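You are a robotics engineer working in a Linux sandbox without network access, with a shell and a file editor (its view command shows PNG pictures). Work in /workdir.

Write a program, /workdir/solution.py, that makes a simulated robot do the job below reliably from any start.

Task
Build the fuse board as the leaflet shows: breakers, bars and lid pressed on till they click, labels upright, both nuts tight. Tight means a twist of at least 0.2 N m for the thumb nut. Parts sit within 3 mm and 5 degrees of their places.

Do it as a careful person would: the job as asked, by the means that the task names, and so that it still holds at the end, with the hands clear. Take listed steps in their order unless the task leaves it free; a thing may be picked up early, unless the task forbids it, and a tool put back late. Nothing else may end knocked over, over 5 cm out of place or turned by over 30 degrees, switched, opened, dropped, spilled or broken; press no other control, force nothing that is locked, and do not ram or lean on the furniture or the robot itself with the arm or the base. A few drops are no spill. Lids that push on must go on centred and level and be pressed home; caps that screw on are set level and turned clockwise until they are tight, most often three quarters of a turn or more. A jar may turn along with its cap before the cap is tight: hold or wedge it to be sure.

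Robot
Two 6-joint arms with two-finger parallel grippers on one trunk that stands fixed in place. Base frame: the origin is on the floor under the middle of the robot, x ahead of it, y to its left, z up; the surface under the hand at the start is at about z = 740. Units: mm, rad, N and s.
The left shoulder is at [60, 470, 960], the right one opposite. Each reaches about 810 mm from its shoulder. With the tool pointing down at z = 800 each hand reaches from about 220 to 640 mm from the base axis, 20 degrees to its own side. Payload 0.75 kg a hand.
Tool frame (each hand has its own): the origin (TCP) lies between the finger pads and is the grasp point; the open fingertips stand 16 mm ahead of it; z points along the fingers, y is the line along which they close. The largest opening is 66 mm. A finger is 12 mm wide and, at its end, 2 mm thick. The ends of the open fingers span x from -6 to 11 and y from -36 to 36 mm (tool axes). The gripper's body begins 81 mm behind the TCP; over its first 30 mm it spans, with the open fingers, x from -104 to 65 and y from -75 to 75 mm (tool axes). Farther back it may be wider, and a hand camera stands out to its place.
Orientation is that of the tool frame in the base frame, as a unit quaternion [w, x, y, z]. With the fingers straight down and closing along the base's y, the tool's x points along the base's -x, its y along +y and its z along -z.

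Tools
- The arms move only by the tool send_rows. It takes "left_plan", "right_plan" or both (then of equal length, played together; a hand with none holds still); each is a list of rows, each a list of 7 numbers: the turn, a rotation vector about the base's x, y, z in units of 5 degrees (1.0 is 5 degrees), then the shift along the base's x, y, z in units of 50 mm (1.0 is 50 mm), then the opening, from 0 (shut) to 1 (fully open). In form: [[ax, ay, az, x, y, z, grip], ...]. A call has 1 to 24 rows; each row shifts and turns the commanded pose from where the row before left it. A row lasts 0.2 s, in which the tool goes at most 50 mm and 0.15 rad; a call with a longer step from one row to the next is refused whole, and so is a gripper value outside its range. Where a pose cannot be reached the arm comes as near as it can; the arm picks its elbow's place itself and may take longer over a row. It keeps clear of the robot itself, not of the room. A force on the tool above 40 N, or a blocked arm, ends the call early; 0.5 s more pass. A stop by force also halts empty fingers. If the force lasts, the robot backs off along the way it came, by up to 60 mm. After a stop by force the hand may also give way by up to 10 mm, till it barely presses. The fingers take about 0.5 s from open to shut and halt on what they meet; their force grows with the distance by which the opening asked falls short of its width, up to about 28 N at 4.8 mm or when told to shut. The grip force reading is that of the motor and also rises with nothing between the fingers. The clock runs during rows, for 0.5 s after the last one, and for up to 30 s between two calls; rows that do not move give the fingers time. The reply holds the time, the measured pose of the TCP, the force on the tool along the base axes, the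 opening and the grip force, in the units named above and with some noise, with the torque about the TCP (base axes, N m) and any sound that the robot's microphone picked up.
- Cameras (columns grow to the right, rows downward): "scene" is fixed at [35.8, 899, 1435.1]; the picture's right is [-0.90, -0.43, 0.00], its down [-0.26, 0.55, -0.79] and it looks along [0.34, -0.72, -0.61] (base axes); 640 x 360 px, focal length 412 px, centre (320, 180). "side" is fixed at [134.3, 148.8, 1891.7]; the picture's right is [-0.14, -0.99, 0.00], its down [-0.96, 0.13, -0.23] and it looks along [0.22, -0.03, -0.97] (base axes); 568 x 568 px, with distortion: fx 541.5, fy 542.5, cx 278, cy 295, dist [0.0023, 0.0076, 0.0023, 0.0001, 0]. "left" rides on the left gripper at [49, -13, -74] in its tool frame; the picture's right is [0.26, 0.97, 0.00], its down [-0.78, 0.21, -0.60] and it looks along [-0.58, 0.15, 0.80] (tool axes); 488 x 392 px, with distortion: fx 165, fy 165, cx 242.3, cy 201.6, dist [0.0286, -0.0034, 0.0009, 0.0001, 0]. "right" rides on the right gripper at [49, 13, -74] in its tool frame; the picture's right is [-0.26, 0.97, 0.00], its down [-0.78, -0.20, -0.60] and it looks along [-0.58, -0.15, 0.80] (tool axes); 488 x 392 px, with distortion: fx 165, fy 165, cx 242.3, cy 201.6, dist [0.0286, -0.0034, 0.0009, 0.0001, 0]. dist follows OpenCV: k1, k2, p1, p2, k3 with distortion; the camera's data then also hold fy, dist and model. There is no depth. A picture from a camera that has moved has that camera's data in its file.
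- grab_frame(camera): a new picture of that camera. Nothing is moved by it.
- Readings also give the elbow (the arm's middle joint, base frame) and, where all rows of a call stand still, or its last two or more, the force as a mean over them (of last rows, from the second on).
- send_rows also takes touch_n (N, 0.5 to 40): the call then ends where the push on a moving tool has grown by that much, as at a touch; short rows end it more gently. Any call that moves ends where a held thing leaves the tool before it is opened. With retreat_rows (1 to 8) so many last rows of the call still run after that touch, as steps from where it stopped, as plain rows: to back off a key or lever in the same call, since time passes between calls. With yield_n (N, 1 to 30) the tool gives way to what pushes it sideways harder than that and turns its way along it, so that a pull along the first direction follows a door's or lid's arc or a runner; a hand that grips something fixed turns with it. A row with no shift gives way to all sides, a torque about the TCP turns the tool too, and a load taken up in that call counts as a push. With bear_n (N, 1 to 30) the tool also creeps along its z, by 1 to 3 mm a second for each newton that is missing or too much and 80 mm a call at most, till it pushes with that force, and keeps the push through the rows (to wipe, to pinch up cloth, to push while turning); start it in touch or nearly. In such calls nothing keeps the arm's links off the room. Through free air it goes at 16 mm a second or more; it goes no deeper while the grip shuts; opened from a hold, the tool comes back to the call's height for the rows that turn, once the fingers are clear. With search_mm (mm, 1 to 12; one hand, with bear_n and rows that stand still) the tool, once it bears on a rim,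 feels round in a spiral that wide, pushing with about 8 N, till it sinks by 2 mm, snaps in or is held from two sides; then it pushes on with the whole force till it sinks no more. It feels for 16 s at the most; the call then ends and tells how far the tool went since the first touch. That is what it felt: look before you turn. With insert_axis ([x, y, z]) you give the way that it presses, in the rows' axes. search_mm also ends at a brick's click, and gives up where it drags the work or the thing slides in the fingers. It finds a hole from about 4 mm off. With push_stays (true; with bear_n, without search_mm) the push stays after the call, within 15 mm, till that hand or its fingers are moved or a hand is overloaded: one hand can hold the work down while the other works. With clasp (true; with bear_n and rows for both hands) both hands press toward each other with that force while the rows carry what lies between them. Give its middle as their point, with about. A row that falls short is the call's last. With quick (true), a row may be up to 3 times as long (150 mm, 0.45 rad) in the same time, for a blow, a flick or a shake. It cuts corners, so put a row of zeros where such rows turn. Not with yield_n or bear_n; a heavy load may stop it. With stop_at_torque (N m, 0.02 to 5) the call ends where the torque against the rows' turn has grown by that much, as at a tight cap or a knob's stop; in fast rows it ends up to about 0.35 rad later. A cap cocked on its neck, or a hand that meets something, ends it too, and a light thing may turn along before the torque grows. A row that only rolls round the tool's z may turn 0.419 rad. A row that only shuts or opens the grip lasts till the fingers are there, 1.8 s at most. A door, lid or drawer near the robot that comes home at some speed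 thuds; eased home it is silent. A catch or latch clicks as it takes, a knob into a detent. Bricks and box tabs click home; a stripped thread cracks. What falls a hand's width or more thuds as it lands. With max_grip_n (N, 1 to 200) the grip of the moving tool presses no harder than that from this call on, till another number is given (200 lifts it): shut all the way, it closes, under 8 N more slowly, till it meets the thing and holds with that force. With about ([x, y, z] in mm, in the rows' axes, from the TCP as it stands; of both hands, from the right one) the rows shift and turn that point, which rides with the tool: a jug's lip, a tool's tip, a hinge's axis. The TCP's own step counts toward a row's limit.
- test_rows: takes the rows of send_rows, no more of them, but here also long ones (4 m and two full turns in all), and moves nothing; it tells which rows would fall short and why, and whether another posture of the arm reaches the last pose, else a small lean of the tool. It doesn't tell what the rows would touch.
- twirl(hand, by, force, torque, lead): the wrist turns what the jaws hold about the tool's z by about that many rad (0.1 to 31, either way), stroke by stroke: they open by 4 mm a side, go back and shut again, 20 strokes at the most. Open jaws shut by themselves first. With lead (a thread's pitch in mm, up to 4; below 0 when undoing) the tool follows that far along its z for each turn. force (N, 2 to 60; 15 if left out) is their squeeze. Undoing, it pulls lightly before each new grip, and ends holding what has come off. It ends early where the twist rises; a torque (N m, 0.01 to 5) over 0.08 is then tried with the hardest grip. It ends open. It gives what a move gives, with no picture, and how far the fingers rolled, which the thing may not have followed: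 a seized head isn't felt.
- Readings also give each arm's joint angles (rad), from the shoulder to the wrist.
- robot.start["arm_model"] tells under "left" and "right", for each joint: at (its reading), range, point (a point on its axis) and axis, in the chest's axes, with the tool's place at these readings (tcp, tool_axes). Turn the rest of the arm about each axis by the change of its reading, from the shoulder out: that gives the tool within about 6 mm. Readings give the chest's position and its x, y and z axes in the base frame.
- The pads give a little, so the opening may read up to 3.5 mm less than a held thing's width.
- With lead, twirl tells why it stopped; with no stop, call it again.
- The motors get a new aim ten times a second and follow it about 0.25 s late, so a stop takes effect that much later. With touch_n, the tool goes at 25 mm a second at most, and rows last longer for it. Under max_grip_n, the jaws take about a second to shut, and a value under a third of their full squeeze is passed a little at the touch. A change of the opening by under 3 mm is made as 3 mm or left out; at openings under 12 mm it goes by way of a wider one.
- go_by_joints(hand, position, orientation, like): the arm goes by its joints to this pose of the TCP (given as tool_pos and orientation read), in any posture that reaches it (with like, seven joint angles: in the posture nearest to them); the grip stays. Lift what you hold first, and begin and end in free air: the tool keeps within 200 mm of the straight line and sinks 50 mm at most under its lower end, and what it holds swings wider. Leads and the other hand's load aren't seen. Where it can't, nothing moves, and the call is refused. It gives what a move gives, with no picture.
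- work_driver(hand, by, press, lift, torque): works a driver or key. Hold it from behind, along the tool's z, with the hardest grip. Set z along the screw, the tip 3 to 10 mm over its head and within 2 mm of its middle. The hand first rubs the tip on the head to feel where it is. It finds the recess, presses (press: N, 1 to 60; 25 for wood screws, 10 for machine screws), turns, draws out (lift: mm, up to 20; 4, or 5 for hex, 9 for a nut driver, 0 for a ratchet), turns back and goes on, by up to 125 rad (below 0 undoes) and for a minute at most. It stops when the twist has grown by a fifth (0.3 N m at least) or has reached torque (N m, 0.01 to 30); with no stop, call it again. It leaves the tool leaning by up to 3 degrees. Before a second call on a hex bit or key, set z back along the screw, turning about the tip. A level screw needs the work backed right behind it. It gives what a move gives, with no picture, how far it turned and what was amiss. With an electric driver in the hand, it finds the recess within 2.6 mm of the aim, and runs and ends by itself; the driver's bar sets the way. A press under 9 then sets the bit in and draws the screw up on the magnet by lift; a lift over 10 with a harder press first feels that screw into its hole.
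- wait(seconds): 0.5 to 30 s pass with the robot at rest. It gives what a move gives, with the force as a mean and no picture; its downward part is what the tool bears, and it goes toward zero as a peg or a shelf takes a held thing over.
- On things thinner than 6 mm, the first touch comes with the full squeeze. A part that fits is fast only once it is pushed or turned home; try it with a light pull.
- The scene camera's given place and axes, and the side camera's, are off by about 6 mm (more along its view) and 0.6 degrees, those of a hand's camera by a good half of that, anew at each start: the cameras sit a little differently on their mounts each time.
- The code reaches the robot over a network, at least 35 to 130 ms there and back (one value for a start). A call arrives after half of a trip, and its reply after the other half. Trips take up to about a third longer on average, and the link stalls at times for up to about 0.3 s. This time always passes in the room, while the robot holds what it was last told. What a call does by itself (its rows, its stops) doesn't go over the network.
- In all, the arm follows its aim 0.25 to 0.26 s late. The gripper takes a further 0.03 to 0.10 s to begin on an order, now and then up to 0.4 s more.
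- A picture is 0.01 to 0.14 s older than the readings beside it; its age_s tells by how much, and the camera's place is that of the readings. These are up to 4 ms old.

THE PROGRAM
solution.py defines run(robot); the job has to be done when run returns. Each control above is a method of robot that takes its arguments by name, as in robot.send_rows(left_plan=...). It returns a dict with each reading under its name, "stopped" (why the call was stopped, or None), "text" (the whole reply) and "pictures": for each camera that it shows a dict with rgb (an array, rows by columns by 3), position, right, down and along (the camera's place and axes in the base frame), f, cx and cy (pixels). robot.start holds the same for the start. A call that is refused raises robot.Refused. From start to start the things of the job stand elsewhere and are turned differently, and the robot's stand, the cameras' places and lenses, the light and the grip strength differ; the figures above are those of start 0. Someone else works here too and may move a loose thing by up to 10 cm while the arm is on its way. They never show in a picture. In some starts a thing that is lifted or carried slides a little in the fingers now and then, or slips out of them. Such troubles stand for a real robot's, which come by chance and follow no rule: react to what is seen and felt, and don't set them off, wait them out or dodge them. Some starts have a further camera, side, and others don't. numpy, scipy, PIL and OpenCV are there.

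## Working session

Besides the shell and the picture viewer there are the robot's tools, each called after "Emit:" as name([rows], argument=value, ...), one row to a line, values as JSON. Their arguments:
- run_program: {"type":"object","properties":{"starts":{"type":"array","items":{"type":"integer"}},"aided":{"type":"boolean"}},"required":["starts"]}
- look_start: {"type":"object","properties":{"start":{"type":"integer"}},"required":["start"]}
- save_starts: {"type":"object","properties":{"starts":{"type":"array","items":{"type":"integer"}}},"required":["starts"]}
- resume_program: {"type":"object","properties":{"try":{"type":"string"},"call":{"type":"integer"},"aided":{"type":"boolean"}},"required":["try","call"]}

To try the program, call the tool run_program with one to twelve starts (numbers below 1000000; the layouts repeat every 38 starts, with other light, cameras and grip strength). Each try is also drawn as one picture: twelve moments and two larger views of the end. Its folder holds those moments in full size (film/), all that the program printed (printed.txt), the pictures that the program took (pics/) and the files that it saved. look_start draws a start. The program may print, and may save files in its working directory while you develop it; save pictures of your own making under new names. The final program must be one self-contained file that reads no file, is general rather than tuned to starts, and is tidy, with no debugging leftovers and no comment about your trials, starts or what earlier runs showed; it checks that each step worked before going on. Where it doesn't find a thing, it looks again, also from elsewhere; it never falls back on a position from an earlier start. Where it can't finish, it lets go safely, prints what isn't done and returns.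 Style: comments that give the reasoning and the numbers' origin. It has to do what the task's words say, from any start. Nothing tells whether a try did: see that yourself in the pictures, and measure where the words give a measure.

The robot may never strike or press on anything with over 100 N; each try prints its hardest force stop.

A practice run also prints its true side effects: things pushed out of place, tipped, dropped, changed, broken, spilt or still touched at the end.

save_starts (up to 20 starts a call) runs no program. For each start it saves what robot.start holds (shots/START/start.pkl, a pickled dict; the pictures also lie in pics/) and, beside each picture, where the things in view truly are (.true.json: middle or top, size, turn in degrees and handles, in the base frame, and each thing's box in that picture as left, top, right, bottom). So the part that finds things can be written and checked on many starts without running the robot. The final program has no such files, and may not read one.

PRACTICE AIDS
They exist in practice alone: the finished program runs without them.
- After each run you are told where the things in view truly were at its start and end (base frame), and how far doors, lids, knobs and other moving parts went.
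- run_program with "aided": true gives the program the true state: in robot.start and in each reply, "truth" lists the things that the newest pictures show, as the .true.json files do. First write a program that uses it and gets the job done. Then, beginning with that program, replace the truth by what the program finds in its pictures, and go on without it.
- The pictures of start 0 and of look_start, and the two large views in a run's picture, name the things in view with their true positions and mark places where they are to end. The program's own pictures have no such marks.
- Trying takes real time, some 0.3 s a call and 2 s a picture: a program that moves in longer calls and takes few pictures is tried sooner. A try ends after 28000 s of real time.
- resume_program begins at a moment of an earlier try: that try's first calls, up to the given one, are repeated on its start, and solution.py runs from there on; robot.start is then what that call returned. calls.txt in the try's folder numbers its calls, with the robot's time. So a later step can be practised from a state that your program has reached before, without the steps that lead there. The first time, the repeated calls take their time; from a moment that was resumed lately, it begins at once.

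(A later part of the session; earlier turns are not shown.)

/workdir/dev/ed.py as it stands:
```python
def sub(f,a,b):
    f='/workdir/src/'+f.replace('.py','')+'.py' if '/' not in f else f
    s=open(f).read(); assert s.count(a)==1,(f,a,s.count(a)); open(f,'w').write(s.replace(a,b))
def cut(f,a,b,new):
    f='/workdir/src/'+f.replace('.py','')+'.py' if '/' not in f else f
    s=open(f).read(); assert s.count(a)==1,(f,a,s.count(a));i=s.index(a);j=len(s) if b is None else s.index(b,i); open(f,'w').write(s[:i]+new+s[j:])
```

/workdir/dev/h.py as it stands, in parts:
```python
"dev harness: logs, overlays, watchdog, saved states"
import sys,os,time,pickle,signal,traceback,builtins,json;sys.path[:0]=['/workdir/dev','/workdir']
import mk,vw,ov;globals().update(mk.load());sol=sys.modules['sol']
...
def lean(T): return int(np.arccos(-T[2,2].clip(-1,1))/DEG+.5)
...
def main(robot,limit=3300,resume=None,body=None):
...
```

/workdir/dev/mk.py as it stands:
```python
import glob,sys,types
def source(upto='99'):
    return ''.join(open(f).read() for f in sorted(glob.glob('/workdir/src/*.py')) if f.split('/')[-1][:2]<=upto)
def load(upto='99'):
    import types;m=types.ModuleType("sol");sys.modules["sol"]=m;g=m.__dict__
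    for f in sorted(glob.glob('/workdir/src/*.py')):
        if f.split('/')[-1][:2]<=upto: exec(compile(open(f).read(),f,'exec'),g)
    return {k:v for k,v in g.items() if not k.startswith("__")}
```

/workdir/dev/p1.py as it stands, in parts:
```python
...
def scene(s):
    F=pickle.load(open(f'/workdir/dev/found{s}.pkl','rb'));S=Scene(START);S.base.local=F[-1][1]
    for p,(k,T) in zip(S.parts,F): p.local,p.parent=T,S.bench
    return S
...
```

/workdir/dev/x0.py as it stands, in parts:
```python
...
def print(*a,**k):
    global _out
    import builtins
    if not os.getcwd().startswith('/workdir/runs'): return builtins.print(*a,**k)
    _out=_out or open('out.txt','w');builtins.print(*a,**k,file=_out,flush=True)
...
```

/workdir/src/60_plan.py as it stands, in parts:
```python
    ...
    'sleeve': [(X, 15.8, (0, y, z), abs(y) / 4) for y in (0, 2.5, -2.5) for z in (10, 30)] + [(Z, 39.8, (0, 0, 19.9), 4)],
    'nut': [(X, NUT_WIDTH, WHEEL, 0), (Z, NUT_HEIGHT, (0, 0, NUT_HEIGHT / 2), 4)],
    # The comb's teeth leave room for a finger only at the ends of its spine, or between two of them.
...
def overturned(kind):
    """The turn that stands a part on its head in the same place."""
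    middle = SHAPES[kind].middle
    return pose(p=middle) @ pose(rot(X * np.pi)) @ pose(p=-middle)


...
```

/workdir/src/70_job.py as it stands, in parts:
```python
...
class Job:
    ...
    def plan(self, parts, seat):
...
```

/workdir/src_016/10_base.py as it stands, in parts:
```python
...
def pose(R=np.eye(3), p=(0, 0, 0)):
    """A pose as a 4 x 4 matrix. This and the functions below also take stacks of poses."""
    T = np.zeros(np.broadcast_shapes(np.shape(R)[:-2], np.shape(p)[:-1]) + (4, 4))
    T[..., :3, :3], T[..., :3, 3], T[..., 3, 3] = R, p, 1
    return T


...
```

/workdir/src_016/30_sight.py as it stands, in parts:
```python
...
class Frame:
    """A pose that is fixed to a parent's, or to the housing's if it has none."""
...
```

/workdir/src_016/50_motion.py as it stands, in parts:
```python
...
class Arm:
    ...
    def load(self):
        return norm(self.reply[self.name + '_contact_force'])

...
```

```bash
cd /workdir; cat > /tmp/e.py <<'E'
import sys;sys.path[:0]=['/workdir/dev']
from ed import *
sub('60_plan',"""    'nut': [(X, NUT_WIDTH, WHEEL, 0), (Z, NUT_HEIGHT, (0, 0, NUT_HEIGHT / 2), 4)],""",
"""    'nut': [(X, NUT_WIDTH, WHEEL, 0), (X, NUT_WIDTH, WHEEL - 3 * Z, 2), (Z, NUT_HEIGHT, (0, 0, NUT_HEIGHT / 2), 4)],""")
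E
./py /tmp/e.py; cat > /tmp/t1.py <<'E'
import sys;sys.path[:0]=['/workdir/dev']
import h
from h import *
import glob
for run in ('017_start152','017_start157'):
    f=sorted(glob.glob(f'/workdir/runs/{run}/st/*.pkl'),key=lambda s:int(s.split('/')[-1][:-4]))[1]
    J=pickle.load(open(f,'rb'))
    nut=[p for p in J.scene.parts if p.kind=='nut'][0]
    seats=[s for k,s in SEATS if k=='nut']
    for at in [(-170,-100),(-120,-330),(-150,280)]:
      for seat in seats:
        nut.local=pose(p=(*at,0))@overturned('nut');seq=[]
        t=time.time()
        for k in range(5):
            leg=J.plan([nut],Frame(seat,J.housing))
            seq.append((leg.hand[0],round(float(min(999,leg.cost))),lean(leg.start@leg.grasp),lean(leg.goal@leg.grasp),180-lean(leg.goal),round(leg.width)))
            if leg.last or not np.isfinite(leg.cost): break
            nut.local=leg.goal
        print(run,at,seat[1,3],seq,round(time.time()-t,1))
E
./py /tmp/t1.py
```

```text
017_start152 (-170, -100) 122.0 [('r', 42, 45, 45, 90, 25), ('l', 15, 30, 60, 0, 25)] 1.3
017_start152 (-170, -100) -122.0 [('r', 44, 45, 45, 90, 25), ('r', 17, 30, 60, 0, 25)] 1.2
017_start152 (-120, -330) 122.0 [('r', 47, 38, 52, 90, 25), ('l', 15, 33, 60, 0, 25)] 12.6
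017_start152 (-120, -330) -122.0 [('r', 51, 38, 52, 90, 25), ('r', 14, 45, 45, 0, 25)] 1.1
017_start152 (-150, 280) 122.0 [('l', 999, 90, 15, 90, 25)] 24.6
017_start152 (-150, 280) -122.0 [('l', 999, 90, 15, 90, 25)] 24.5
017_start157 (-170, -100) 122.0 [('l', 34, 45, 45, 90, 25), ('l', 13, 38, 52, 0, 25)] 1.4
017_start157 (-170, -100) -122.0 [('l', 34, 45, 45, 90, 25), ('l', 13, 38, 53, 0, 25)] 1.3
017_start157 (-120, -330) 122.0 [('r', 48, 45, 45, 90, 25), ('r', 22, 0, 0, 90, 25), ('l', 13, 38, 52, 0, 25)] 2.5
017_start157 (-120, -330) -122.0 [('r', 30, 45, 45, 90, 25), ('r', 15, 40, 53, 0, 25)] 1.2
017_start157 (-150, 280) 122.0 [('l', 999, 90, 90, 0, 25)] 0.5
017_start157 (-150, 280) -122.0 [('l', 999, 90, 90, 0, 25)] 0.4
```

```bash
cd /workdir; cat > solution.py <<'E'
import sys;sys.path[:0]=['/workdir/dev']
import h
def run(robot): h.main(robot,4300)
E
rm -rf src_018; cp -r src src_018; ./py -c "
import sys;sys.path[:0]=['/workdir/dev']
import h;print('ok')"; df -h /workdir | tail -1
```

```text
ok
/dev/vda        252G  7.5G   74G  10% /
```

Emit:
run_program(starts=[200,201,202,203,204,205,206,207])

```text
start 200: the program ran to its end; ended at 1539 s after 875 calls; force stops 0; side effects: none; picture: runs/018_start200/film.png
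truly, at the start (base frame, mm): cable grommet middle [321.0, 111.0, 759.0], turned -27.0 degrees; cable grommet middle [288.0, 367.0, 756.0], turned 5.0 degrees; cable grommet middle [383.0, 44.0, 759.0], turned -94.0 degrees; spacer sleeve middle [470.0, -264.0, 760.0], turned 55.0 degrees; spacer sleeve middle [406.0, -184.0, 768.0], turned -91.0 degrees; front cover middle [588.0, 529.0, 773.0], turned -170.0 degrees; neutral bar middle [310.0, 166.0, 755.0], turned 88.0 degrees; earth bar middle [374.0, -50.0, 755.0], turned 127.0 degrees; main switch middle [632.0, -259.0, 765.0], turned -90.0 degrees; trip switch middle [472.0, -43.0, 766.0], turned -83.0 degrees; orange breaker middle [578.0, -115.0, 786.0], turned -90.0 degrees; blue breaker middle [468.0, -215.0, 786.0], turned -90.0 degrees; blue breaker middle [578.0, -55.0, 786.0], turned -90.0 degrees; green breaker middle [468.0, -170.0, 786.0], turned -90.0 degrees; green breaker middle [468.0, -125.0, 786.0], turned -90.0 degrees; blanking module middle [318.0, -265.0, 755.0], turned -90.0 degrees
truly, at the end (base frame, mm): cable grommet middle [441.0, 154.0, 764.0], turned -91.0 degrees; cable grommet middle [441.0, 84.0, 764.0], turned 88.0 degrees; cable grommet middle [441.0, 224.0, 764.0], turned 90.0 degrees; spacer sleeve middle [527.0, 31.0, 788.0], turned -160.0 degrees; spacer sleeve middle [527.0, 274.0, 788.0], turned -162.0 degrees; front cover middle [527.0, 152.0, 801.0], turned -90.0 degrees; neutral bar middle [591.0, 201.0, 769.0], turned -90.0 degrees; earth bar middle [591.0, 105.0, 769.0], turned 90.0 degrees; main switch middle [527.0, 226.0, 790.0], turned -90.0 degrees; trip switch middle [527.0, 190.0, 790.0], turned -90.0 degrees; orange breaker middle [527.0, 163.0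, 790.0], turned -90.0 degrees; blue breaker middle [527.0, 146.0, 791.0], turned -90.0 degrees; blue breaker middle [527.0, 128.0, 790.0], turned -90.0 degrees; green breaker middle [527.0, 108.0, 791.0], turned -90.0 degrees; green breaker middle [527.0, 91.0, 791.0], turned -90.0 degrees; blanking module middle [526.0, 72.0, 787.0], turned 90.0 degrees
211 orange: the fingers missed their hold
308 blue: the fingers missed their hold
509 blank: the blank has turned in the fingers
544 comb: the fingers missed their hold
546 comb: the comb is not where it was
553 comb: the fingers missed their hold
560 comb: the fingers missed their hold
567 comb: the fingers missed their hold
791 nut: the left arm fell short: out of reach
875 The fuse board is built.
875 end t 1539 wall 2649 wait 2415 pics 159

start 201: the program ran to its end; ended at 1126 s after 642 calls; force stops 0; side effects: none; picture: runs/018_start201/film.png
truly, at the start (base frame, mm): cable grommet middle [291.0, 291.0, 757.0], turned -173.0 degrees; cable grommet middle [377.0, -150.0, 759.0], turned 16.0 degrees; cable grommet middle [332.0, 133.0, 759.0], turned 180.0 degrees; spacer sleeve middle [404.0, -197.0, 768.0], turned 171.0 degrees; spacer sleeve middle [303.0, -312.0, 768.0], turned -61.0 degrees; front cover middle [530.0, 315.0, 773.0], turned -90.0 degrees; neutral bar middle [286.0, -161.0, 753.0], turned -169.0 degrees; earth bar middle [301.0, 26.0, 755.0], turned 81.0 degrees; main switch middle [561.0, -406.0, 766.0], turned -109.0 degrees; trip switch middle [468.0, -215.0, 786.0], turned -90.0 degrees; orange breaker middle [578.0, -265.0, 786.0], turned -90.0 degrees; blue breaker middle [468.0, -365.0, 786.0], turned -90.0 degrees; blue breaker middle [578.0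, -205.0, 786.0], turned -90.0 degrees; green breaker middle [468.0, -320.0, 786.0], turned -90.0 degrees; green breaker middle [468.0, -275.0, 786.0], turned -90.0 degrees; blanking module middle [345.0, -394.0, 757.0], turned -179.0 degrees
truly, at the end (base frame, mm): cable grommet middle [439.0, -72.0, 764.0], turned -91.0 degrees; cable grommet middle [439.0, -2.0, 764.0], turned -90.0 degrees; cable grommet middle [440.0, 68.0, 764.0], turned 90.0 degrees; spacer sleeve middle [525.0, 119.0, 788.0], turned 75.0 degrees; spacer sleeve middle [524.0, -124.0, 788.0], turned 95.0 degrees; front cover middle [526.0, -1.0, 801.0], turned -90.0 degrees; neutral bar middle [589.0, 45.0, 769.0], turned 90.0 degrees; earth bar middle [589.0, -51.0, 769.0], turned 90.0 degrees; main switch middle [525.0, 70.0, 791.0], turned -91.0 degrees; trip switch middle [525.0, 34.0, 791.0], turned -91.0 degrees; orange breaker middle [525.0, 6.0, 790.0], turned -91.0 degrees; blue breaker middle [525.0, -12.0, 791.0], turned -91.0 degrees; blue breaker middle [525.0, -30.0, 791.0], turned -91.0 degrees; green breaker middle [525.0, -48.0, 791.0], turned -91.0 degrees; green breaker middle [525.0, -66.0, 791.0], turned -91.0 degrees; blanking module middle [524.0, -84.0, 786.0], turned -91.0 degrees
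91 neutral: the neutral is not where it was
642 The fuse board is built.
642 end t 1126 wall 1955 wait 1763 pics 114

start 202: the program ran to its end; ended at 1501 s after 851 calls; force stops 1, the hardest at 40 N; side effects: none; picture: runs/018_start202/film.png
truly, at the start (base frame, mm): cable grommet middle [504.0, 227.0, 759.0], turned -134.0 degrees; cable grommet middle [285.0, 370.0, 751.0], turned 96.0 degrees; cable grommet middle [366.0, 135.0, 759.0], turned 0.0 degrees; spacer sleeve middle [394.0, 47.0, 768.0], turned -142.0 degrees; spacer sleeve middle [348.0, -171.0, 768.0], turned 8.0 degrees; front cover middle [564.0, 446.0, 772.0], turned 1.0 degrees; neutral bar middle [313.0, 226.0, 755.0], turned -148.0 degrees; earth bar middle [489.0, -189.0, 755.0], turned 8.0 degrees; main switch middle [663.0, -362.0, 762.0], turned -16.0 degrees; trip switch middle [319.0, -312.0, 766.0], turned -153.0 degrees; orange breaker middle [578.0, -215.0, 786.0], turned -90.0 degrees; blue breaker middle [468.0, -315.0, 786.0], turned -90.0 degrees; blue breaker middle [578.0, -155.0, 786.0], turned -90.0 degrees; green breaker middle [468.0, -270.0, 786.0], turned -90.0 degrees; green breaker middle [468.0, -225.0, 786.0], turned -90.0 degrees; blanking module middle [397.0, -358.0, 756.0], turned -90.0 degrees
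truly, at the end (base frame, mm): cable grommet middle [445.0, 135.0, 764.0], turned -91.0 degrees; cable grommet middle [444.0, -5.0, 764.0], turned -91.0 degrees; cable grommet middle [444.0, 65.0, 764.0], turned -90.0 degrees; spacer sleeve middle [528.0, -57.0, 788.0], turned -169.0 degrees; front cover middle [529.0, 65.0, 801.0], turned 89.0 degrees; neutral bar middle [594.0, 112.0, 769.0], turned 89.0 degrees; earth bar middle [594.0, 16.0, 769.0], turned 90.0 degrees; main switch middle [531.0, 137.0, 790.0], turned -91.0 degrees; trip switch middle [530.0, 101.0, 790.0], turned -91.0 degrees; orange breaker middle [530.0, 74.0, 791.0], turned -91.0 degrees; blue breaker middle [530.0, 57.0, 791.0], turned -91.0 degrees; blue breaker middle [530.0, 39.0, 790.0], turned -90.0 degrees; green breaker middle [530.0, 21.0, 791.0], turned -91.0 degrees; green breaker middle [529.0, 4.0, 790.0], turned -91.0 degrees; blanking module middle [529.0, -14.0, 787.0], turned -90.0 degrees; comb busbar middle [488.0, 65.0, 790.0], turned -91.0 degrees
309 orange: the left arm fell short: stopped in row 5 (left hand): the held thing left the tool; the commanded pose is now the measured one
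382 blue: the fingers missed their hold
445 blank: the blank is not where it was
556 cover: the left arm fell short: stopped in row 6 (left hand): the held thing left the tool; the commanded pose is now the measured one
652 nut: the fingers missed their hold
663 nut: the right arm fell short: out of reach
717 nut: the nut has turned in the fingers
848 mat: the left arm fell short: stopped in row 7 (left hand): the force on the tool passed its limit at 40 N (the readings are from after the stop); the commanded pose is now the measured one
851 The fuse board is built.
851 end t 1501 wall 2552 wait 2315 pics 162

start 203: the program ran to its end; ended at 1766 s after 1019 calls; force stops 2, the hardest at 40 N; side effects: none; picture: runs/018_start203/film.png
truly, at the start (base frame, mm): cable grommet middle [336.0, 129.0, 756.0], turned 27.0 degrees; cable grommet middle [675.0, 326.0, 759.0], turned -132.0 degrees; cable grommet middle [337.0, -75.0, 751.0], turned -93.0 degrees; spacer sleeve middle [390.0, -253.0, 768.0], turned -139.0 degrees; spacer sleeve middle [473.0, -63.0, 768.0], turned 156.0 degrees; front cover middle [573.0, 540.0, 773.0], turned 91.0 degrees; neutral bar middle [448.0, 18.0, 755.0], turned -143.0 degrees; earth bar middle [464.0, -249.0, 755.0], turned 176.0 degrees; main switch middle [665.0, -250.0, 766.0], turned -65.0 degrees; trip switch middle [335.0, 10.0, 763.0], turned 179.0 degrees; orange breaker middle [628.0, -115.0, 786.0], turned -90.0 degrees; blue breaker middle [518.0, -215.0, 786.0], turned -90.0 degrees; blue breaker middle [628.0, -55.0, 786.0], turned -90.0 degrees; green breaker middle [518.0, -170.0, 786.0], turned -90.0 degrees; green breaker middle [518.0, -125.0, 786.0], turned -90.0 degrees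; blanking module middle [429.0, -153.0, 757.0], turned -54.0 degrees
truly, at the end (base frame, mm): cable grommet middle [487.0, 213.0, 764.0], turned -88.0 degrees; cable grommet middle [492.0, 73.0, 764.0], turned 92.0 degrees; cable grommet middle [490.0, 143.0, 764.0], turned 92.0 degrees; spacer sleeve middle [580.0, 25.0, 788.0], turned 102.0 degrees; spacer sleeve middle [570.0, 268.0, 788.0], turned 61.0 degrees; front cover middle [575.0, 147.0, 801.0], turned -88.0 degrees; neutral bar middle [637.0, 196.0, 769.0], turned 92.0 degrees; earth bar middle [641.0, 100.0, 769.0], turned 92.0 degrees; main switch middle [573.0, 218.0, 790.0], turned -88.0 degrees; trip switch middle [574.0, 183.0, 790.0], turned -88.0 degrees; orange breaker middle [575.0, 155.0, 791.0], turned -88.0 degrees; blue breaker middle [575.0, 137.0, 791.0], turned -88.0 degrees; blue breaker middle [576.0, 120.0, 791.0], turned -88.0 degrees; green breaker middle [577.0, 102.0, 791.0], turned -88.0 degrees; green breaker middle [577.0, 84.0, 791.0], turned -87.0 degrees; blanking module middle [578.0, 66.0, 787.0], turned -88.0 degrees
52 mat: the left arm fell short: stopped in row 6 (left hand): the held thing left the tool; the commanded pose is now the measured one
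145 grommet: the grommet is not where it was
255 main: the fingers missed their hold
367 orange: the left arm fell short: stopped in row 5 (left hand): the held thing left the tool; the commanded pose is now the measured one
985 lid: the lid is not where it was
987 lid: the lid is not where it was
1019 The fuse board is built.
1019 end t 1766 wall 3274 wait 3010 pics 193

start 204: the program ran to its end; ended at 1833 s after 1056 calls; force stops 4, the hardest at 40 N; side effects: none; picture: runs/018_start204/film.png
truly, at the start (base frame, mm): cable grommet middle [330.0, -33.0, 746.0], turned 121.0 degrees; cable grommet middle [448.0, -107.0, 759.0], turned -7.0 degrees; cable grommet middle [332.0, 153.0, 755.0], turned -4.0 degrees; spacer sleeve middle [379.0, -204.0, 768.0], turned -123.0 degrees; spacer sleeve middle [592.0, -257.0, 768.0], turned -163.0 degrees; front cover middle [571.0, 461.0, 773.0], turned 106.0 degrees; neutral bar middle [380.0, 79.0, 755.0], turned -156.0 degrees; earth bar middle [349.0, -252.0, 755.0], turned -146.0 degrees; main switch middle [665.0, -358.0, 765.0], turned -90.0 degrees; trip switch middle [518.0, -165.0, 786.0], turned -90.0 degrees; orange breaker middle [628.0, -215.0, 786.0], turned -90.0 degrees; blue breaker middle [518.0, -315.0, 786.0], turned -90.0 degrees; blue breaker middle [628.0, -155.0, 786.0], turned -90.0 degrees; green breaker middle [518.0, -270.0, 786.0], turned -90.0 degrees; green breaker middle [518.0, -225.0, 786.0], turned -90.0 degrees; blanking module middle [347.0, -113.0, 757.0], turned -180.0 degrees
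truly, at the end (base frame, mm): cable grommet middle [493.0, -16.0, 767.0], turned -88.0 degrees; cable grommet middle [491.0, 54.0, 764.0], turned -88.0 degrees; spacer sleeve middle [573.0, 178.0, 788.0], turned -170.0 degrees; spacer sleeve middle [581.0, -66.0, 788.0], turned 103.0 degrees; front cover middle [576.0, 56.0, 801.0], turned -88.0 degrees; neutral bar middle [639.0, 106.0, 769.0], turned 91.0 degrees; earth bar middle [642.0, 10.0, 769.0], turned 92.0 degrees; main switch middle [574.0, 129.0, 790.0], turned -88.0 degrees; trip switch middle [576.0, 93.0, 791.0], turned -88.0 degrees; orange breaker middle [576.0, 66.0, 791.0], turned -88.0 degrees; blue breaker middle [577.0, 48.0, 791.0], turned -88.0 degrees; blue breaker middle [577.0, 29.0, 791.0], turned -88.0 degrees; green breaker middle [578.0, 11.0, 791.0], turned -88.0 degrees; green breaker middle [578.0, -8.0, 791.0], turned -89.0 degrees; blanking module middle [579.0, -25.0, 786.0], turned -89.0 degrees; comb busbar middle [534.0, 55.0, 790.0], turned -88.0 degrees
67 mat: the fingers missed their hold
172 grommet: the grommet is upside down
194 grommet: the grommet is not where it was
666 green: the green is not to be seen at its seat
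762 sleeve: the sleeve is not where it was
988 lid: the lid is not where it was
1056 The fuse board is built.
1056 end t 1832 wall 3102 wait 2807 pics 211

start 205: the program ran to its end; ended at 944 s after 572 calls; force stops 0; side effects: none; picture: runs/018_start205/film.png
truly, at the start (base frame, mm): cable grommet middle [355.0, -13.0, 759.0], turned -97.0 degrees; cable grommet middle [504.0, 280.0, 759.0], turned 122.0 degrees; cable grommet middle [389.0, 111.0, 759.0], turned -172.0 degrees; spacer sleeve middle [490.0, -153.0, 768.0], turned -137.0 degrees; spacer sleeve middle [376.0, -220.0, 768.0], turned -166.0 degrees; front cover middle [587.0, 426.0, 773.0], turned -10.0 degrees; neutral bar middle [401.0, 218.0, 755.0], turned -41.0 degrees; earth bar middle [585.0, -324.0, 755.0], turned 90.0 degrees; main switch middle [658.0, -296.0, 763.0], turned 0.0 degrees; trip switch middle [404.0, -118.0, 766.0], turned -7.0 degrees; orange breaker middle [578.0, -215.0, 786.0], turned -90.0 degrees; blue breaker middle [468.0, -315.0, 786.0], turned -90.0 degrees; blue breaker middle [578.0, -155.0, 786.0], turned -90.0 degrees; green breaker middle [468.0, -270.0, 786.0], turned -90.0 degrees; green breaker middle [468.0, -225.0, 786.0], turned -90.0 degrees; blanking module middle [369.0, -299.0, 757.0], turned -83.0 degrees
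truly, at the end (base frame, mm): cable grommet middle [436.0, 154.0, 764.0], turned 90.0 degrees; cable grommet middle [436.0, 84.0, 764.0], turned -90.0 degrees; cable grommet middle [436.0, 14.0, 764.0], turned 90.0 degrees; spacer sleeve middle [482.0, -122.0, 768.0], turned -137.0 degrees; spacer sleeve middle [368.0, -188.0, 768.0], turned -165.0 degrees; front cover middle [579.0, 457.0, 773.0], turned -11.0 degrees; neutral bar middle [586.0, 132.0, 769.0], turned 90.0 degrees; earth bar middle [586.0, 36.0, 769.0], turned 90.0 degrees; main switch middle [522.0, 157.0, 791.0], turned -90.0 degrees; trip switch middle [522.0, 121.0, 791.0], turned -90.0 degrees; orange breaker middle [522.0, 94.0, 791.0], turned -90.0 degrees; blue breaker middle [521.0, 76.0, 791.0], turned -90.0 degrees; blue breaker middle [522.0, 58.0, 791.0], turned -90.0 degrees; green breaker middle [522.0, 40.0, 791.0], turned -90.0 degrees; green breaker middle [522.0, 22.0, 791.0], turned -90.0 degrees; blanking module middle [522.0, 3.0, 786.0], turned -91.0 degrees
270 orange: the left arm fell short: stopped in row 5 (left hand): the held thing left the tool; the commanded pose is now the measured one
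384 green: the right arm fell short: stopped in row 5 (right hand): the held thing left the tool; the commanded pose is now the measured one
458 comb: the comb is not where it was
466 comb: the fingers missed their hold
486 comb: the fingers missed their hold
493 comb: the fingers missed their hold
500 comb: the fingers missed their hold
507 comb: the fingers missed their hold
514 comb: the fingers missed their hold
521 comb: the fingers missed their hold
528 comb: the fingers missed their hold
535 comb: the fingers missed their hold
542 comb: the fingers missed their hold
549 comb: the fingers missed their hold
556 comb: the fingers missed their hold
564 comb: the fingers missed their hold
571 comb: the fingers missed their hold
572 Not done: comb, sleeve, sleeve, cover, nut, nut, lid
572 end t 944 wall 1473 wait 1287 pics 111

start 206: the program ran to its end; ended at 1356 s after 734 calls; force stops 0; side effects: none; picture: runs/018_start206/film.png
truly, at the start (base frame, mm): cable grommet middle [304.0, 403.0, 759.0], turned 50.0 degrees; cable grommet middle [468.0, 315.0, 759.0], turned -72.0 degrees; cable grommet middle [385.0, 296.0, 759.0], turned 131.0 degrees; spacer sleeve middle [578.0, -207.0, 768.0], turned 40.0 degrees; spacer sleeve middle [635.0, -288.0, 768.0], turned -94.0 degrees; front cover middle [515.0, 510.0, 773.0], turned -93.0 degrees; neutral bar middle [330.0, 48.0, 755.0], turned -136.0 degrees; earth bar middle [379.0, -230.0, 755.0], turned 94.0 degrees; main switch middle [551.0, -276.0, 766.0], turned 160.0 degrees; trip switch middle [484.0, -91.0, 766.0], turned -79.0 degrees; orange breaker middle [578.0, -165.0, 786.0], turned -90.0 degrees; blue breaker middle [468.0, -265.0, 786.0], turned -90.0 degrees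; blue breaker middle [578.0, -105.0, 786.0], turned -90.0 degrees; green breaker middle [468.0, -220.0, 786.0], turned -90.0 degrees; green breaker middle [468.0, -175.0, 786.0], turned -90.0 degrees; blanking module middle [380.0, -322.0, 754.0], turned -90.0 degrees
truly, at the end (base frame, mm): cable grommet middle [444.0, 31.0, 764.0], turned -91.0 degrees; cable grommet middle [445.0, 171.0, 764.0], turned -90.0 degrees; cable grommet middle [444.0, 101.0, 764.0], turned -90.0 degrees; spacer sleeve middle [530.0, 223.0, 788.0], turned 154.0 degrees; spacer sleeve middle [530.0, -21.0, 788.0], turned -72.0 degrees; front cover middle [515.0, 510.0, 773.0], turned -93.0 degrees; neutral bar middle [594.0, 149.0, 769.0], turned 90.0 degrees; earth bar middle [594.0, 53.0, 769.0], turned 91.0 degrees; main switch middle [530.0, 173.0, 791.0], turned -90.0 degrees; trip switch middle [530.0, 137.0, 790.0], turned -90.0 degrees; orange breaker middle [530.0, 111.0, 791.0], turned -90.0 degrees; blue breaker middle [529.0, 92.0, 791.0], turned -89.0 degrees; blue breaker middle [530.0, 74.0, 791.0], turned -89.0 degrees; green breaker middle [530.0, 56.0, 791.0], turned -90.0 degrees; green breaker middle [530.0, 38.0, 791.0], turned -91.0 degrees; blanking module middle [529.0, 20.0, 786.0], turned -91.0 degrees
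431 comb: the left arm fell short: stopped in row 5 (left hand): the held thing left the tool; the commanded pose is now the measured one
453 comb: the fingers missed their hold
544 sleeve: the sleeve is not where it was
575 sleeve: the sleeve is not where it was
614 sleeve: the sleeve is not where it was
641 sleeve: the sleeve is not where it was
733 No sleeve is to be seen.
734 Not done: sleeve, cover, nut, nut, lid
734 end t 1356 wall 2054 wait 1687 pics 189

start 207: the program ran to its end; ended at 1963 s after 996 calls; force stops 0; side effects: none; picture: runs/018_start207/film.png
truly, at the start (base frame, mm): cable grommet middle [404.0, 242.0, 759.0], turned -176.0 degrees; cable grommet middle [278.0, 113.0, 746.0], turned 85.0 degrees; cable grommet middle [346.0, 109.0, 759.0], turned -23.0 degrees; spacer sleeve middle [632.0, -317.0, 760.0], turned -87.0 degrees; spacer sleeve middle [301.0, 14.0, 768.0], turned -98.0 degrees; front cover middle [530.0, 415.0, 773.0], turned -90.0 degrees; neutral bar middle [356.0, -60.0, 755.0], turned 21.0 degrees; earth bar middle [395.0, -181.0, 755.0], turned -77.0 degrees; main switch middle [600.0, -257.0, 766.0], turned -102.0 degrees; trip switch middle [443.0, -84.0, 766.0], turned 102.0 degrees; orange breaker middle [578.0, -165.0, 786.0], turned -90.0 degrees; blue breaker middle [468.0, -265.0, 786.0], turned -90.0 degrees; blue breaker middle [578.0, -105.0, 786.0], turned -90.0 degrees; green breaker middle [468.0, -220.0, 786.0], turned -90.0 degrees; green breaker middle [468.0, -175.0, 786.0], turned -90.0 degrees; blanking module middle [354.0, -303.0, 757.0], turned -50.0 degrees
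truly, at the end (base frame, mm): cable grommet middle [444.0, 101.0, 764.0], turned -91.0 degrees; cable grommet middle [444.0, 31.0, 764.0], turned -90.0 degrees; cable grommet middle [444.0, 171.0, 764.0], turned 90.0 degrees; spacer sleeve middle [529.0, -21.0, 788.0], turned 29.0 degrees; spacer sleeve middle [530.0, 223.0, 788.0], turned -6.0 degrees; front cover middle [530.0, 101.0, 801.0], turned -90.0 degrees; neutral bar middle [594.0, 148.0, 769.0], turned 90.0 degrees; earth bar middle [594.0, 52.0, 769.0], turned 90.0 degrees; main switch middle [530.0, 173.0, 790.0], turned -90.0 degrees; trip switch middle [530.0, 137.0, 791.0], turned -90.0 degrees; orange breaker middle [530.0, 111.0, 790.0], turned -90.0 degrees; blue breaker middle [530.0, 91.0, 791.0], turned -90.0 degrees; blue breaker middle [530.0, 73.0, 791.0], turned -90.0 degrees; green breaker middle [530.0, 56.0, 791.0], turned -90.0 degrees; green breaker middle [530.0, 37.0, 791.0], turned -90.0 degrees; blanking module middle [530.0, 19.0, 786.0], turned -90.0 degrees
546 nut: the nut is not where it was
751 nut: the fingers have lost the nut
945 lid: the lid is not where it was
947 lid: no hand can bring the lid to its seat
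949 lid: the lid is not where it was
951 lid: the lid is not where it was
965 lid: the lid is not where it was
971 lid: no hand can bring the lid to its seat
973 lid: no hand can bring the lid to its seat
975 lid: no hand can bring the lid to its seat
977 lid: the lid is not where it was
979 lid: the lid is not where it was
981 lid: the lid is not where it was
987 lid: the lid is not where it was
989 lid: the lid is not where it was
991 lid: no hand can bring the lid to its seat
993 lid: the lid is not where it was
995 lid: no hand can bring the lid to its seat
996 Not done: lid
996 end t 1963 wall 3399 wait 3017 pics 174
```

```bash
cd /workdir; for s in 200 201 202 203 204 205 206 207; do echo "$s snaps $(grep -c 'heard: snap' runs/018_start$s/out.txt)"; done; awk '$1>=440 && $1<=502' runs/018_start205/out.txt | cut -c1-230
```

```text
200 snaps 13
201 snaps 12
202 snaps 12
203 snaps 12
204 snaps 12
205 snaps 10
206 snaps 11
207 snaps 11
 440     holds 43.8 33.5
 442    look r fixed 0.79 hand [-0.9  1.7  0.8] blank 80/105 moved [-0.6  2.   0.6][ 0.4 -0.4  0.5]  part [ 1.8 -2.2 86.3][ 0.3 -0.4  0.5]
 442     hold [-0.2  0.1  0.2][ 0.2  0.4 -0.5]  
 443     line err [-0.6  0.8  0.8]  part [ 1.2 -2.2 44.1][0.1 0.1 0.3]
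 444    look r fixed 0.80 hand [ 0.1 -0.1  0.2] blank 77/120 moved [ 0.1 -0.1  0.6][0.3 0.5 0. ]  part [ 1.3 -2.3 44.7][0.4 0.6 0.3]
 444     hold [ 0.2  0.2 -0.3][0.2 0.2 0.3]  
 445     line err [ 0.  -0.3  1.9]  part [ 2.1 -3.2 40.3][ 0.2 -0.1 -0. ]
 446     line err [-1.  -0.4 -0.8]  part [ 0.8 -3.6 22.5][-0.   0.2  0.2]
 447     line err [-0.2 -0.8 -0.4]  part [ 0.  -0.8 17. ][ 0.  -0.   0.1]
 448    look r fixed 0.79 hand [-0.  -0.   0.3] blank 79/120 moved [-0.1 -0.   0.3][-0.1  0.2  0.1]  part [ 0.  -0.8 17.3][-0.1  0.2  0.2]
 448     hold [-0.   0.1  0.1][ 0.2 -0.   0.2]  
 449     line err [-0.6  0.5  0.5]  part [-0.5  0.5 12.8][-0.1  0.3  0.2]
 450     line err [-0.3  1.7  4. ]  part [-0.2  1.8  6. ][0.1 0.3 0.3]
 451     press 12 F [8.9, 5.1, 9.3] z 69.7  part [-0.3  1.4  4.2][ 0.3  0.3 -0.1]
 452     press 20 F [-0.6, 1.4, 16.1] z 69.2  part [-0.1  1.5  3.7][ 0.3  0.3 -0.1]
 453    >> ['heard: snap']
 453     press 28 F [7.7, 3.3, 24.1] z 65.8  part [0.2 0.7 0.2][-0.1  0.3 -0.4]
 456     line err [-0.3  0.5 -1.5] 
 456   inserted True
 456 == comb t 744 wall 1215 wait 1053 pics 94
 456   make_room
 456   revisit
 458    look r fixed 0.73 hand [ 0.6 -0.2 -1. ]  
 458 !! comb: the comb is not where it was
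 458   recover
 458  pick comb left cost 32 at [-255.3  -32.5   -8.4] tilt 80 w 24 pad [-5.5  0.  11.9] lean 16 > 37 to [-177.8   82.1    4. ] False
 461    look l fixed 0.64 hand [ 0.9 -0.4  0.7] comb 132/179 moved [ 0.1  0.2 -1.5][2.7 0.7 0.2] 
 462     line err [ 1.7 -0.4 -1.5] 
 463     line err [ 4.3 -2.5  6.6] 
 464     line err [ 4.4 -2.8  6.6] 
 466     line err [ 2.5  1.2 -1.7] 
 466 !! comb: the fingers missed their hold
 466   recover
 466  pick comb right cost 33 at [-255.3  -32.2   -9.9] tilt 80 w 24 pad [-5.5  0.  11.9] lean 16 > 39 to [-143.3 -156.8    4. ] False
 469    look r fixed 0.50 hand [ 0.1 -0.1 -0.7] comb 129/169 moved [-0.4 -0.6 -1.2][ 1.1 -0.2 -0.2] 
 470     line err [0.4 0.1 0.8] 
 471     line err [-0.4 -0.5  1.1] 
 472     holds 23.4 32.7
 472   put
 474    look r fixed 0.60 hand [0.1 0.2 1.3] comb 177/251 moved [-2.7  0.3 -1.2][ 0.6 -0.1 -0.6] 
 474     hold [-2.  -0.7  3.2][0.  0.7 0.2]  
 475     line err [ 0.4 -0.2  3.3] 
 478     line err [-0.8 -1.2 -0.9] 
 478  pick comb left cost 11 at [-156.9 -152.4    4.4] tilt 54 w 7 pad [13.  -9.  25.2] lean 32 > 22 to [-50.8   1.6  35. ] True
 481    look l fixed 0.58 hand [-1.1 -0.2 -0.1] comb 435/536 moved [ 2.9 -0.7 -0.1][-0.5 -1.3  0.3] 
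 482     line err [ 0.3  2.1 -3.2] 
 483     line err [ 0.6 -2.4  2.3] 
 484     line err [ 0.6 -4.5  2.5] 
 486     line err [-3.5  0.3 -6.3] 
 486 !! comb: the fingers missed their hold
 486   recover
 486  pick comb left cost 12 at [-154.1 -153.     4.3] tilt 55 w 7 pad [13.  -9.  25.2] lean 18 > 37 to [-50.8   1.6  35. ] True
 488    look l fixed 0.69 hand [ 1.1 -0.1  0.8] comb 317/372 moved [ 2.4 -2.2  0. ][ 0.   0.2 -0.4] 
 489     line err [ 2.7 -1.4 -1.7] 
 490     line err [ 6.3 -5.5 17.1] 
 491     line err [ 6.5 -5.5 17. ] 
 493     line err [ 1.5  0.6 -4.8] 
 493 !! comb: the fingers missed their hold
 493   recover
 493  pick comb left cost 14 at [-151.7 -155.2    4.4] tilt 55 w 7 pad [13.  -9.  25.2] lean 18 > 37 to [-50.8   1.7  35. ] True
 495    look l fixed 0.69 hand [-0.2 -0.2 -0.2] comb 317/367 moved [ 1.9 -2.2  0. ][0.  0.1 0.1] 
 496     line err [ 2.8 -1.3  2.5] 
 497     line err [ 5.8 -3.8 16.3] 
 498     line err [ 6.  -4.  16.3] 
 500     line err [-0.2 -0.5 -3.6] 
 500 !! comb: the fingers missed their hold
 500   recover
 500  pick comb left cost 14 at [-149.7 -157.4    4.4] tilt 55 w 7 pad [13.   9.  25.2] lean 33 > 22 to [-50.8   1.8  35. ] True
 502    look l fixed 0.57 hand [-0.9  0.3 -0.3] comb 388/499 moved [ 2.4 -3.1  0.1][-0.1 -0.1 -0.1] 
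```

```bash
cd /workdir; awk '$1>=530 && $1<=580' runs/018_start200/out.txt | cut -c1-230; echo; awk '$1>=425 && $1<=460' runs/018_start206/out.txt | cut -c1-230
```

```text
 530    look l fixed 0.78 hand [ 0.  -0.1  0.1] blank 85/127 moved [ 0.  -0.  -0.1][-0.2  0.   0. ]  part [-0.6 -0.6 16. ][-0.1  0.5 -0. ]
 530     hold [-0.2 -0.1  0.2][-0.   0.3 -0.1]  
 531     line err [-1.4 -0.1 -1.2]  part [-1.1 -0.1 11.2][-0.1  0.5 -0. ]
 532     line err [-0.5 -0.4 -0.3]  part [-0.3 -0.3 10.1][ 0.   0.8 -0.1]
 533    >> ['heard: snap']
 533     line err [-0.4 -0.5 -1.9]  part [-0.4 -0.5  0.1][-0.  -0.   0.1]
 536     line err [ 0.2 -0.   0.6] 
 536   inserted True
 536 == comb t 881 wall 1477 wait 1291 pics 104
 536  pick comb left cost 9 at [-145.5   57.9   12.4] tilt 0 w 7 pad [13.  -9.  25.2] lean 7 > 7 to [-51.9   1.4  34.8] True
 538    look l fixed 0.68 hand [1.1 0.5 0. ] comb 358/433 moved [-0.2  0.1 -0. ][-0.  -0.  -0.1] 
 539     line err [-0.3  0.3  0.3] 
 540     line err [ 2.1 -0.7  3.6] 
 541     line err [ 2.4 -0.8  3.2] 
 544     line err [ 1.4 -0.1  4.1] 
 544 !! comb: the fingers missed their hold
 544   recover
 544  pick comb left cost 10 at [-145.7   58.    12.4] tilt 0 w 7 pad [13.  -9.  25.2] lean 15 > 15 to [-51.9   1.4  34.8] True
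 546    look l fixed 0.69 hand [-0.5  0.4  0.2] comb 50/521 moved [1.5 2.1 0. ][ 0.  -0.  -0.9] 
 546     take comb False [-143.    61.5   12.3] share 0.11 of 1 tilt 0 gain 1446/2542 [ 1.1  1.4 -0.1][-0.1  0.  -0.8]
 546     take comb True [-151.8   56.2    3.5] share 0.68 of 1 tilt 54 gain 8428/3047 [ 1.6 -0.1 -0.9][ 0.4 -0.3 -0.3]
 546 !! comb: the comb is not where it was
 546   recover
 546  pick comb left cost 12 at [-151.8   56.2    3.5] tilt 54 w 7 pad [13.  -9.  25.2] lean 16 > 37 to [-51.8   1.3  34.8] True
 548    look l fixed 0.72 hand [ 0.6 -0.3 -0.8] comb 280/509 moved [-0.4  0.4  0.6][-0.1  0.2 -0.3] 
 549     line err [ 0.2  0.1 -0.6] 
 550     line err [ 3.2 -1.7  5.7] 
 551     line err [ 3.7 -1.7  4.2] 
 553     line err [ 0.9 -0.4  2.6] 
 553 !! comb: the fingers missed their hold
 553   recover
 553  pick comb left cost 15 at [-152.2   56.5    4.1] tilt 54 w 7 pad [13.  -9.  25.2] lean 16 > 37 to [-51.9   1.4  34.8] True
 555    look l fixed 0.71 hand [-0.1  0.1  0. ] comb 289/515 moved [-2.6  0.3  0.2][-0.   0.1 -0.1] 
 556     line err [ 1.   0.9 -0.5] 
 557     line err [ 2.8 -0.8  5.3] 
 558     line err [ 3.4 -1.   2.8] 
 560     line err [-0.1 -2.1  1.2] 
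 560 !! comb: the fingers missed their hold
 560   recover
 560  pick comb left cost 18 at [-154.9   56.9    4.3] tilt 54 w 7 pad [13.  -9.  25.2] lean 16 > 37 to [-51.9   1.4  34.8] True
 562    look l fixed 0.69 hand [-0.1 -0.1 -0. ] comb 275/499 moved [-4.1  0.3  0.1][-0.1  0.1 -1.9] 
 563     line err [1.7 0.4 0.7] 
 564     line err [ 2.5 -1.8  5.6] 
 565     line err [ 2.3 -1.7  5. ] 
 567     line err [-0.8  0.8  1.1] 
 567 !! comb: the fingers missed their hold
 567   recover
 567  pick comb left cost 21 at [-158.9   57.2    4.5] tilt 54 w 7 pad [13.  -9.  25.2] lean 17 > 37 to [-52.    1.4  34.8] True
 569    look l fixed 0.69 hand [-0.   0.1 -0.1] comb 276/491 moved [-4.5  0.9  0.1][-0.   0.  -1.2] 
 570     line err [-0.2  0.4 -0.3] 
 571     line err [ 2.1 -1.6  4.2] 
 572     line err [ 2.2 -1.5  2.3] 
 573     holds 5.9 32.7
 575    look l fixed 0.77 hand [ 0.6 -0.3  1.1] comb 77/176 moved [-0.3 -0.1  1.7][-0.3  1.2 -1.2]  part [-1.4  0.3 42.3][-0.3  1.4 -1. ]
 575     hold [-0.3 -0.1 -1. ][-1.  -1.4  0.6] refused [-4.4 -0.6  1.6][0.6 0.9 3.4] 
 576     line err [-0.2  1.1 -1.5]  part [-0.2  1.2 16.9][ 0.2  0.1 -0.1]
 577    look l fixed 0.75 hand [-0.   0.1 -0.1] comb 70/175 moved [-0.4  0.1 -0.7][-0.2  0.3  0. ]  part [-0.7  1.3 16.1][ 0.   0.4 -0.1]
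 577     hold [-0.6  0.   0.2][-0.2 -0.3 -0.1] refused [-3.9 -0.1  2.4][1.1 3.1 2.1] 
 578     line err [-0.   0.   0.1]  part [ 0.   0.  13.4][ 0.1  0.3 -0.1]
 579     line err [ 1.5 -0.7  7.1]  part [ 1.8 -0.9  6. ][-0.4 -0.3  0.1]
 580     press 5 F [1.3, -0.7, 9.7] z 66.9  part [ 1.7 -0.8  5.9][-0.3 -0.3 -0.1]

 426    look l fixed 0.73 hand [ 1.1 -1.3  1.6] comb 356/416 moved [ 0. -0.  0.][-0.  -0.   0.1] 
 427     line err [-1.  -0.4  1.3] 
 428     line err [-0.6 -0.   2. ] 
 429     line err [ 0.1 -0.1  1.8] 
 430     holds 5.9 32.8
 431    >> ['stopped in row 5 (left hand): the held thing left the tool; the commanded pose is now the measured one']
 431 !! comb: the left arm fell short: stopped in row 5 (left hand): the held thing left the tool; the commanded pose is now the measured one
 431   recover
 432   seek
 433     line err [-0.4  0.6 -2.1] 
 434     sync l [ 0.1  0.2 -0.2]
 436    look l fixed 0.78 hand [-0.9  1.5 -0.8]  
 438    look l fixed 0.80 hand [ 0.7 -1.1  1. ]  
 438   seek
 440    look l fixed 0.79 hand [-0.7  0.7 -0.8]  
 442    look l fixed 0.75 hand [ 0.7 -1.   0.5]  
 442     take comb False [ 56.3 625.7   3.9] share 0.02 of 1 tilt 180 gain 430/360 [35.8  9.3  0. ][ 0.  -0.1  2.5]
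 442     take comb False [-79.2 665.3   3.9] share 0.02 of 1 tilt 180 gain 529/456 [-32.5  12.5   0. ][ 0.   0.  -1.3]
 442     take comb False [ 52.2 632.3   3.9] share 0.01 of 1 tilt 180 gain 505/420 [35.5  8.9  0. ][ 0.  -0.   0.3]
 444    look l fixed 0.80 hand [ 0.3  1.4 -0.6]  
 444     take comb False [ -0.3 643.9   3.9] share 0.01 of 1 tilt 180 gain 652/544 [-17.3   1.3  -0. ][-0.  -0.  -0.4]
 446    look l fixed 0.81 hand [-0.8 -0.9 -0. ]  
 446     take comb True [-128.    -6.2   13.2] share 0.71 of 1 tilt 90 gain 21754/7335 [-1.2 -5.7  0.2][ 0.2  0.4 -0. ]
 446  pick comb left cost 24 at [-128.    -6.2   13.2] tilt 90 w 7 pad [13.  -9.  25.2] lean 45 > 45 to [-158.1   43.8    0. ] False
 448    look l fixed 0.68 hand [-0.  -2.   1.4] comb 149/206 moved [-0.3  0.2  0.1][-0.1  0.  -0. ] 
 449     line err [-1.4  0.4  1. ] 
 450     line err [ 3.5 -1.  13.2] 
 451     line err [ 4.6 -2.4 13.2] 
 453     line err [-0.   1.2  3.9] 
 453 !! comb: the fingers missed their hold
 453   recover
 453  pick comb left cost 24 at [-128.3   -6.    13.3] tilt 90 w 7 pad [13.  -9.  25.2] lean 45 > 45 to [-122.9  -30.2    0. ] False
 455    look l fixed 0.65 hand [-0.9  0.5 -1. ] comb 322/421 moved [ 4.6 -4.8 -0.4][-0.1 -0.5  1.3] 
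 456     line err [-1.   3.3 -1.3] 
 457     line err [-0.9 -0.5  2.5] 
 458     line err [-0.7 -0.4  2.1] 
 459     holds 5.9 33.0
 459   put
```

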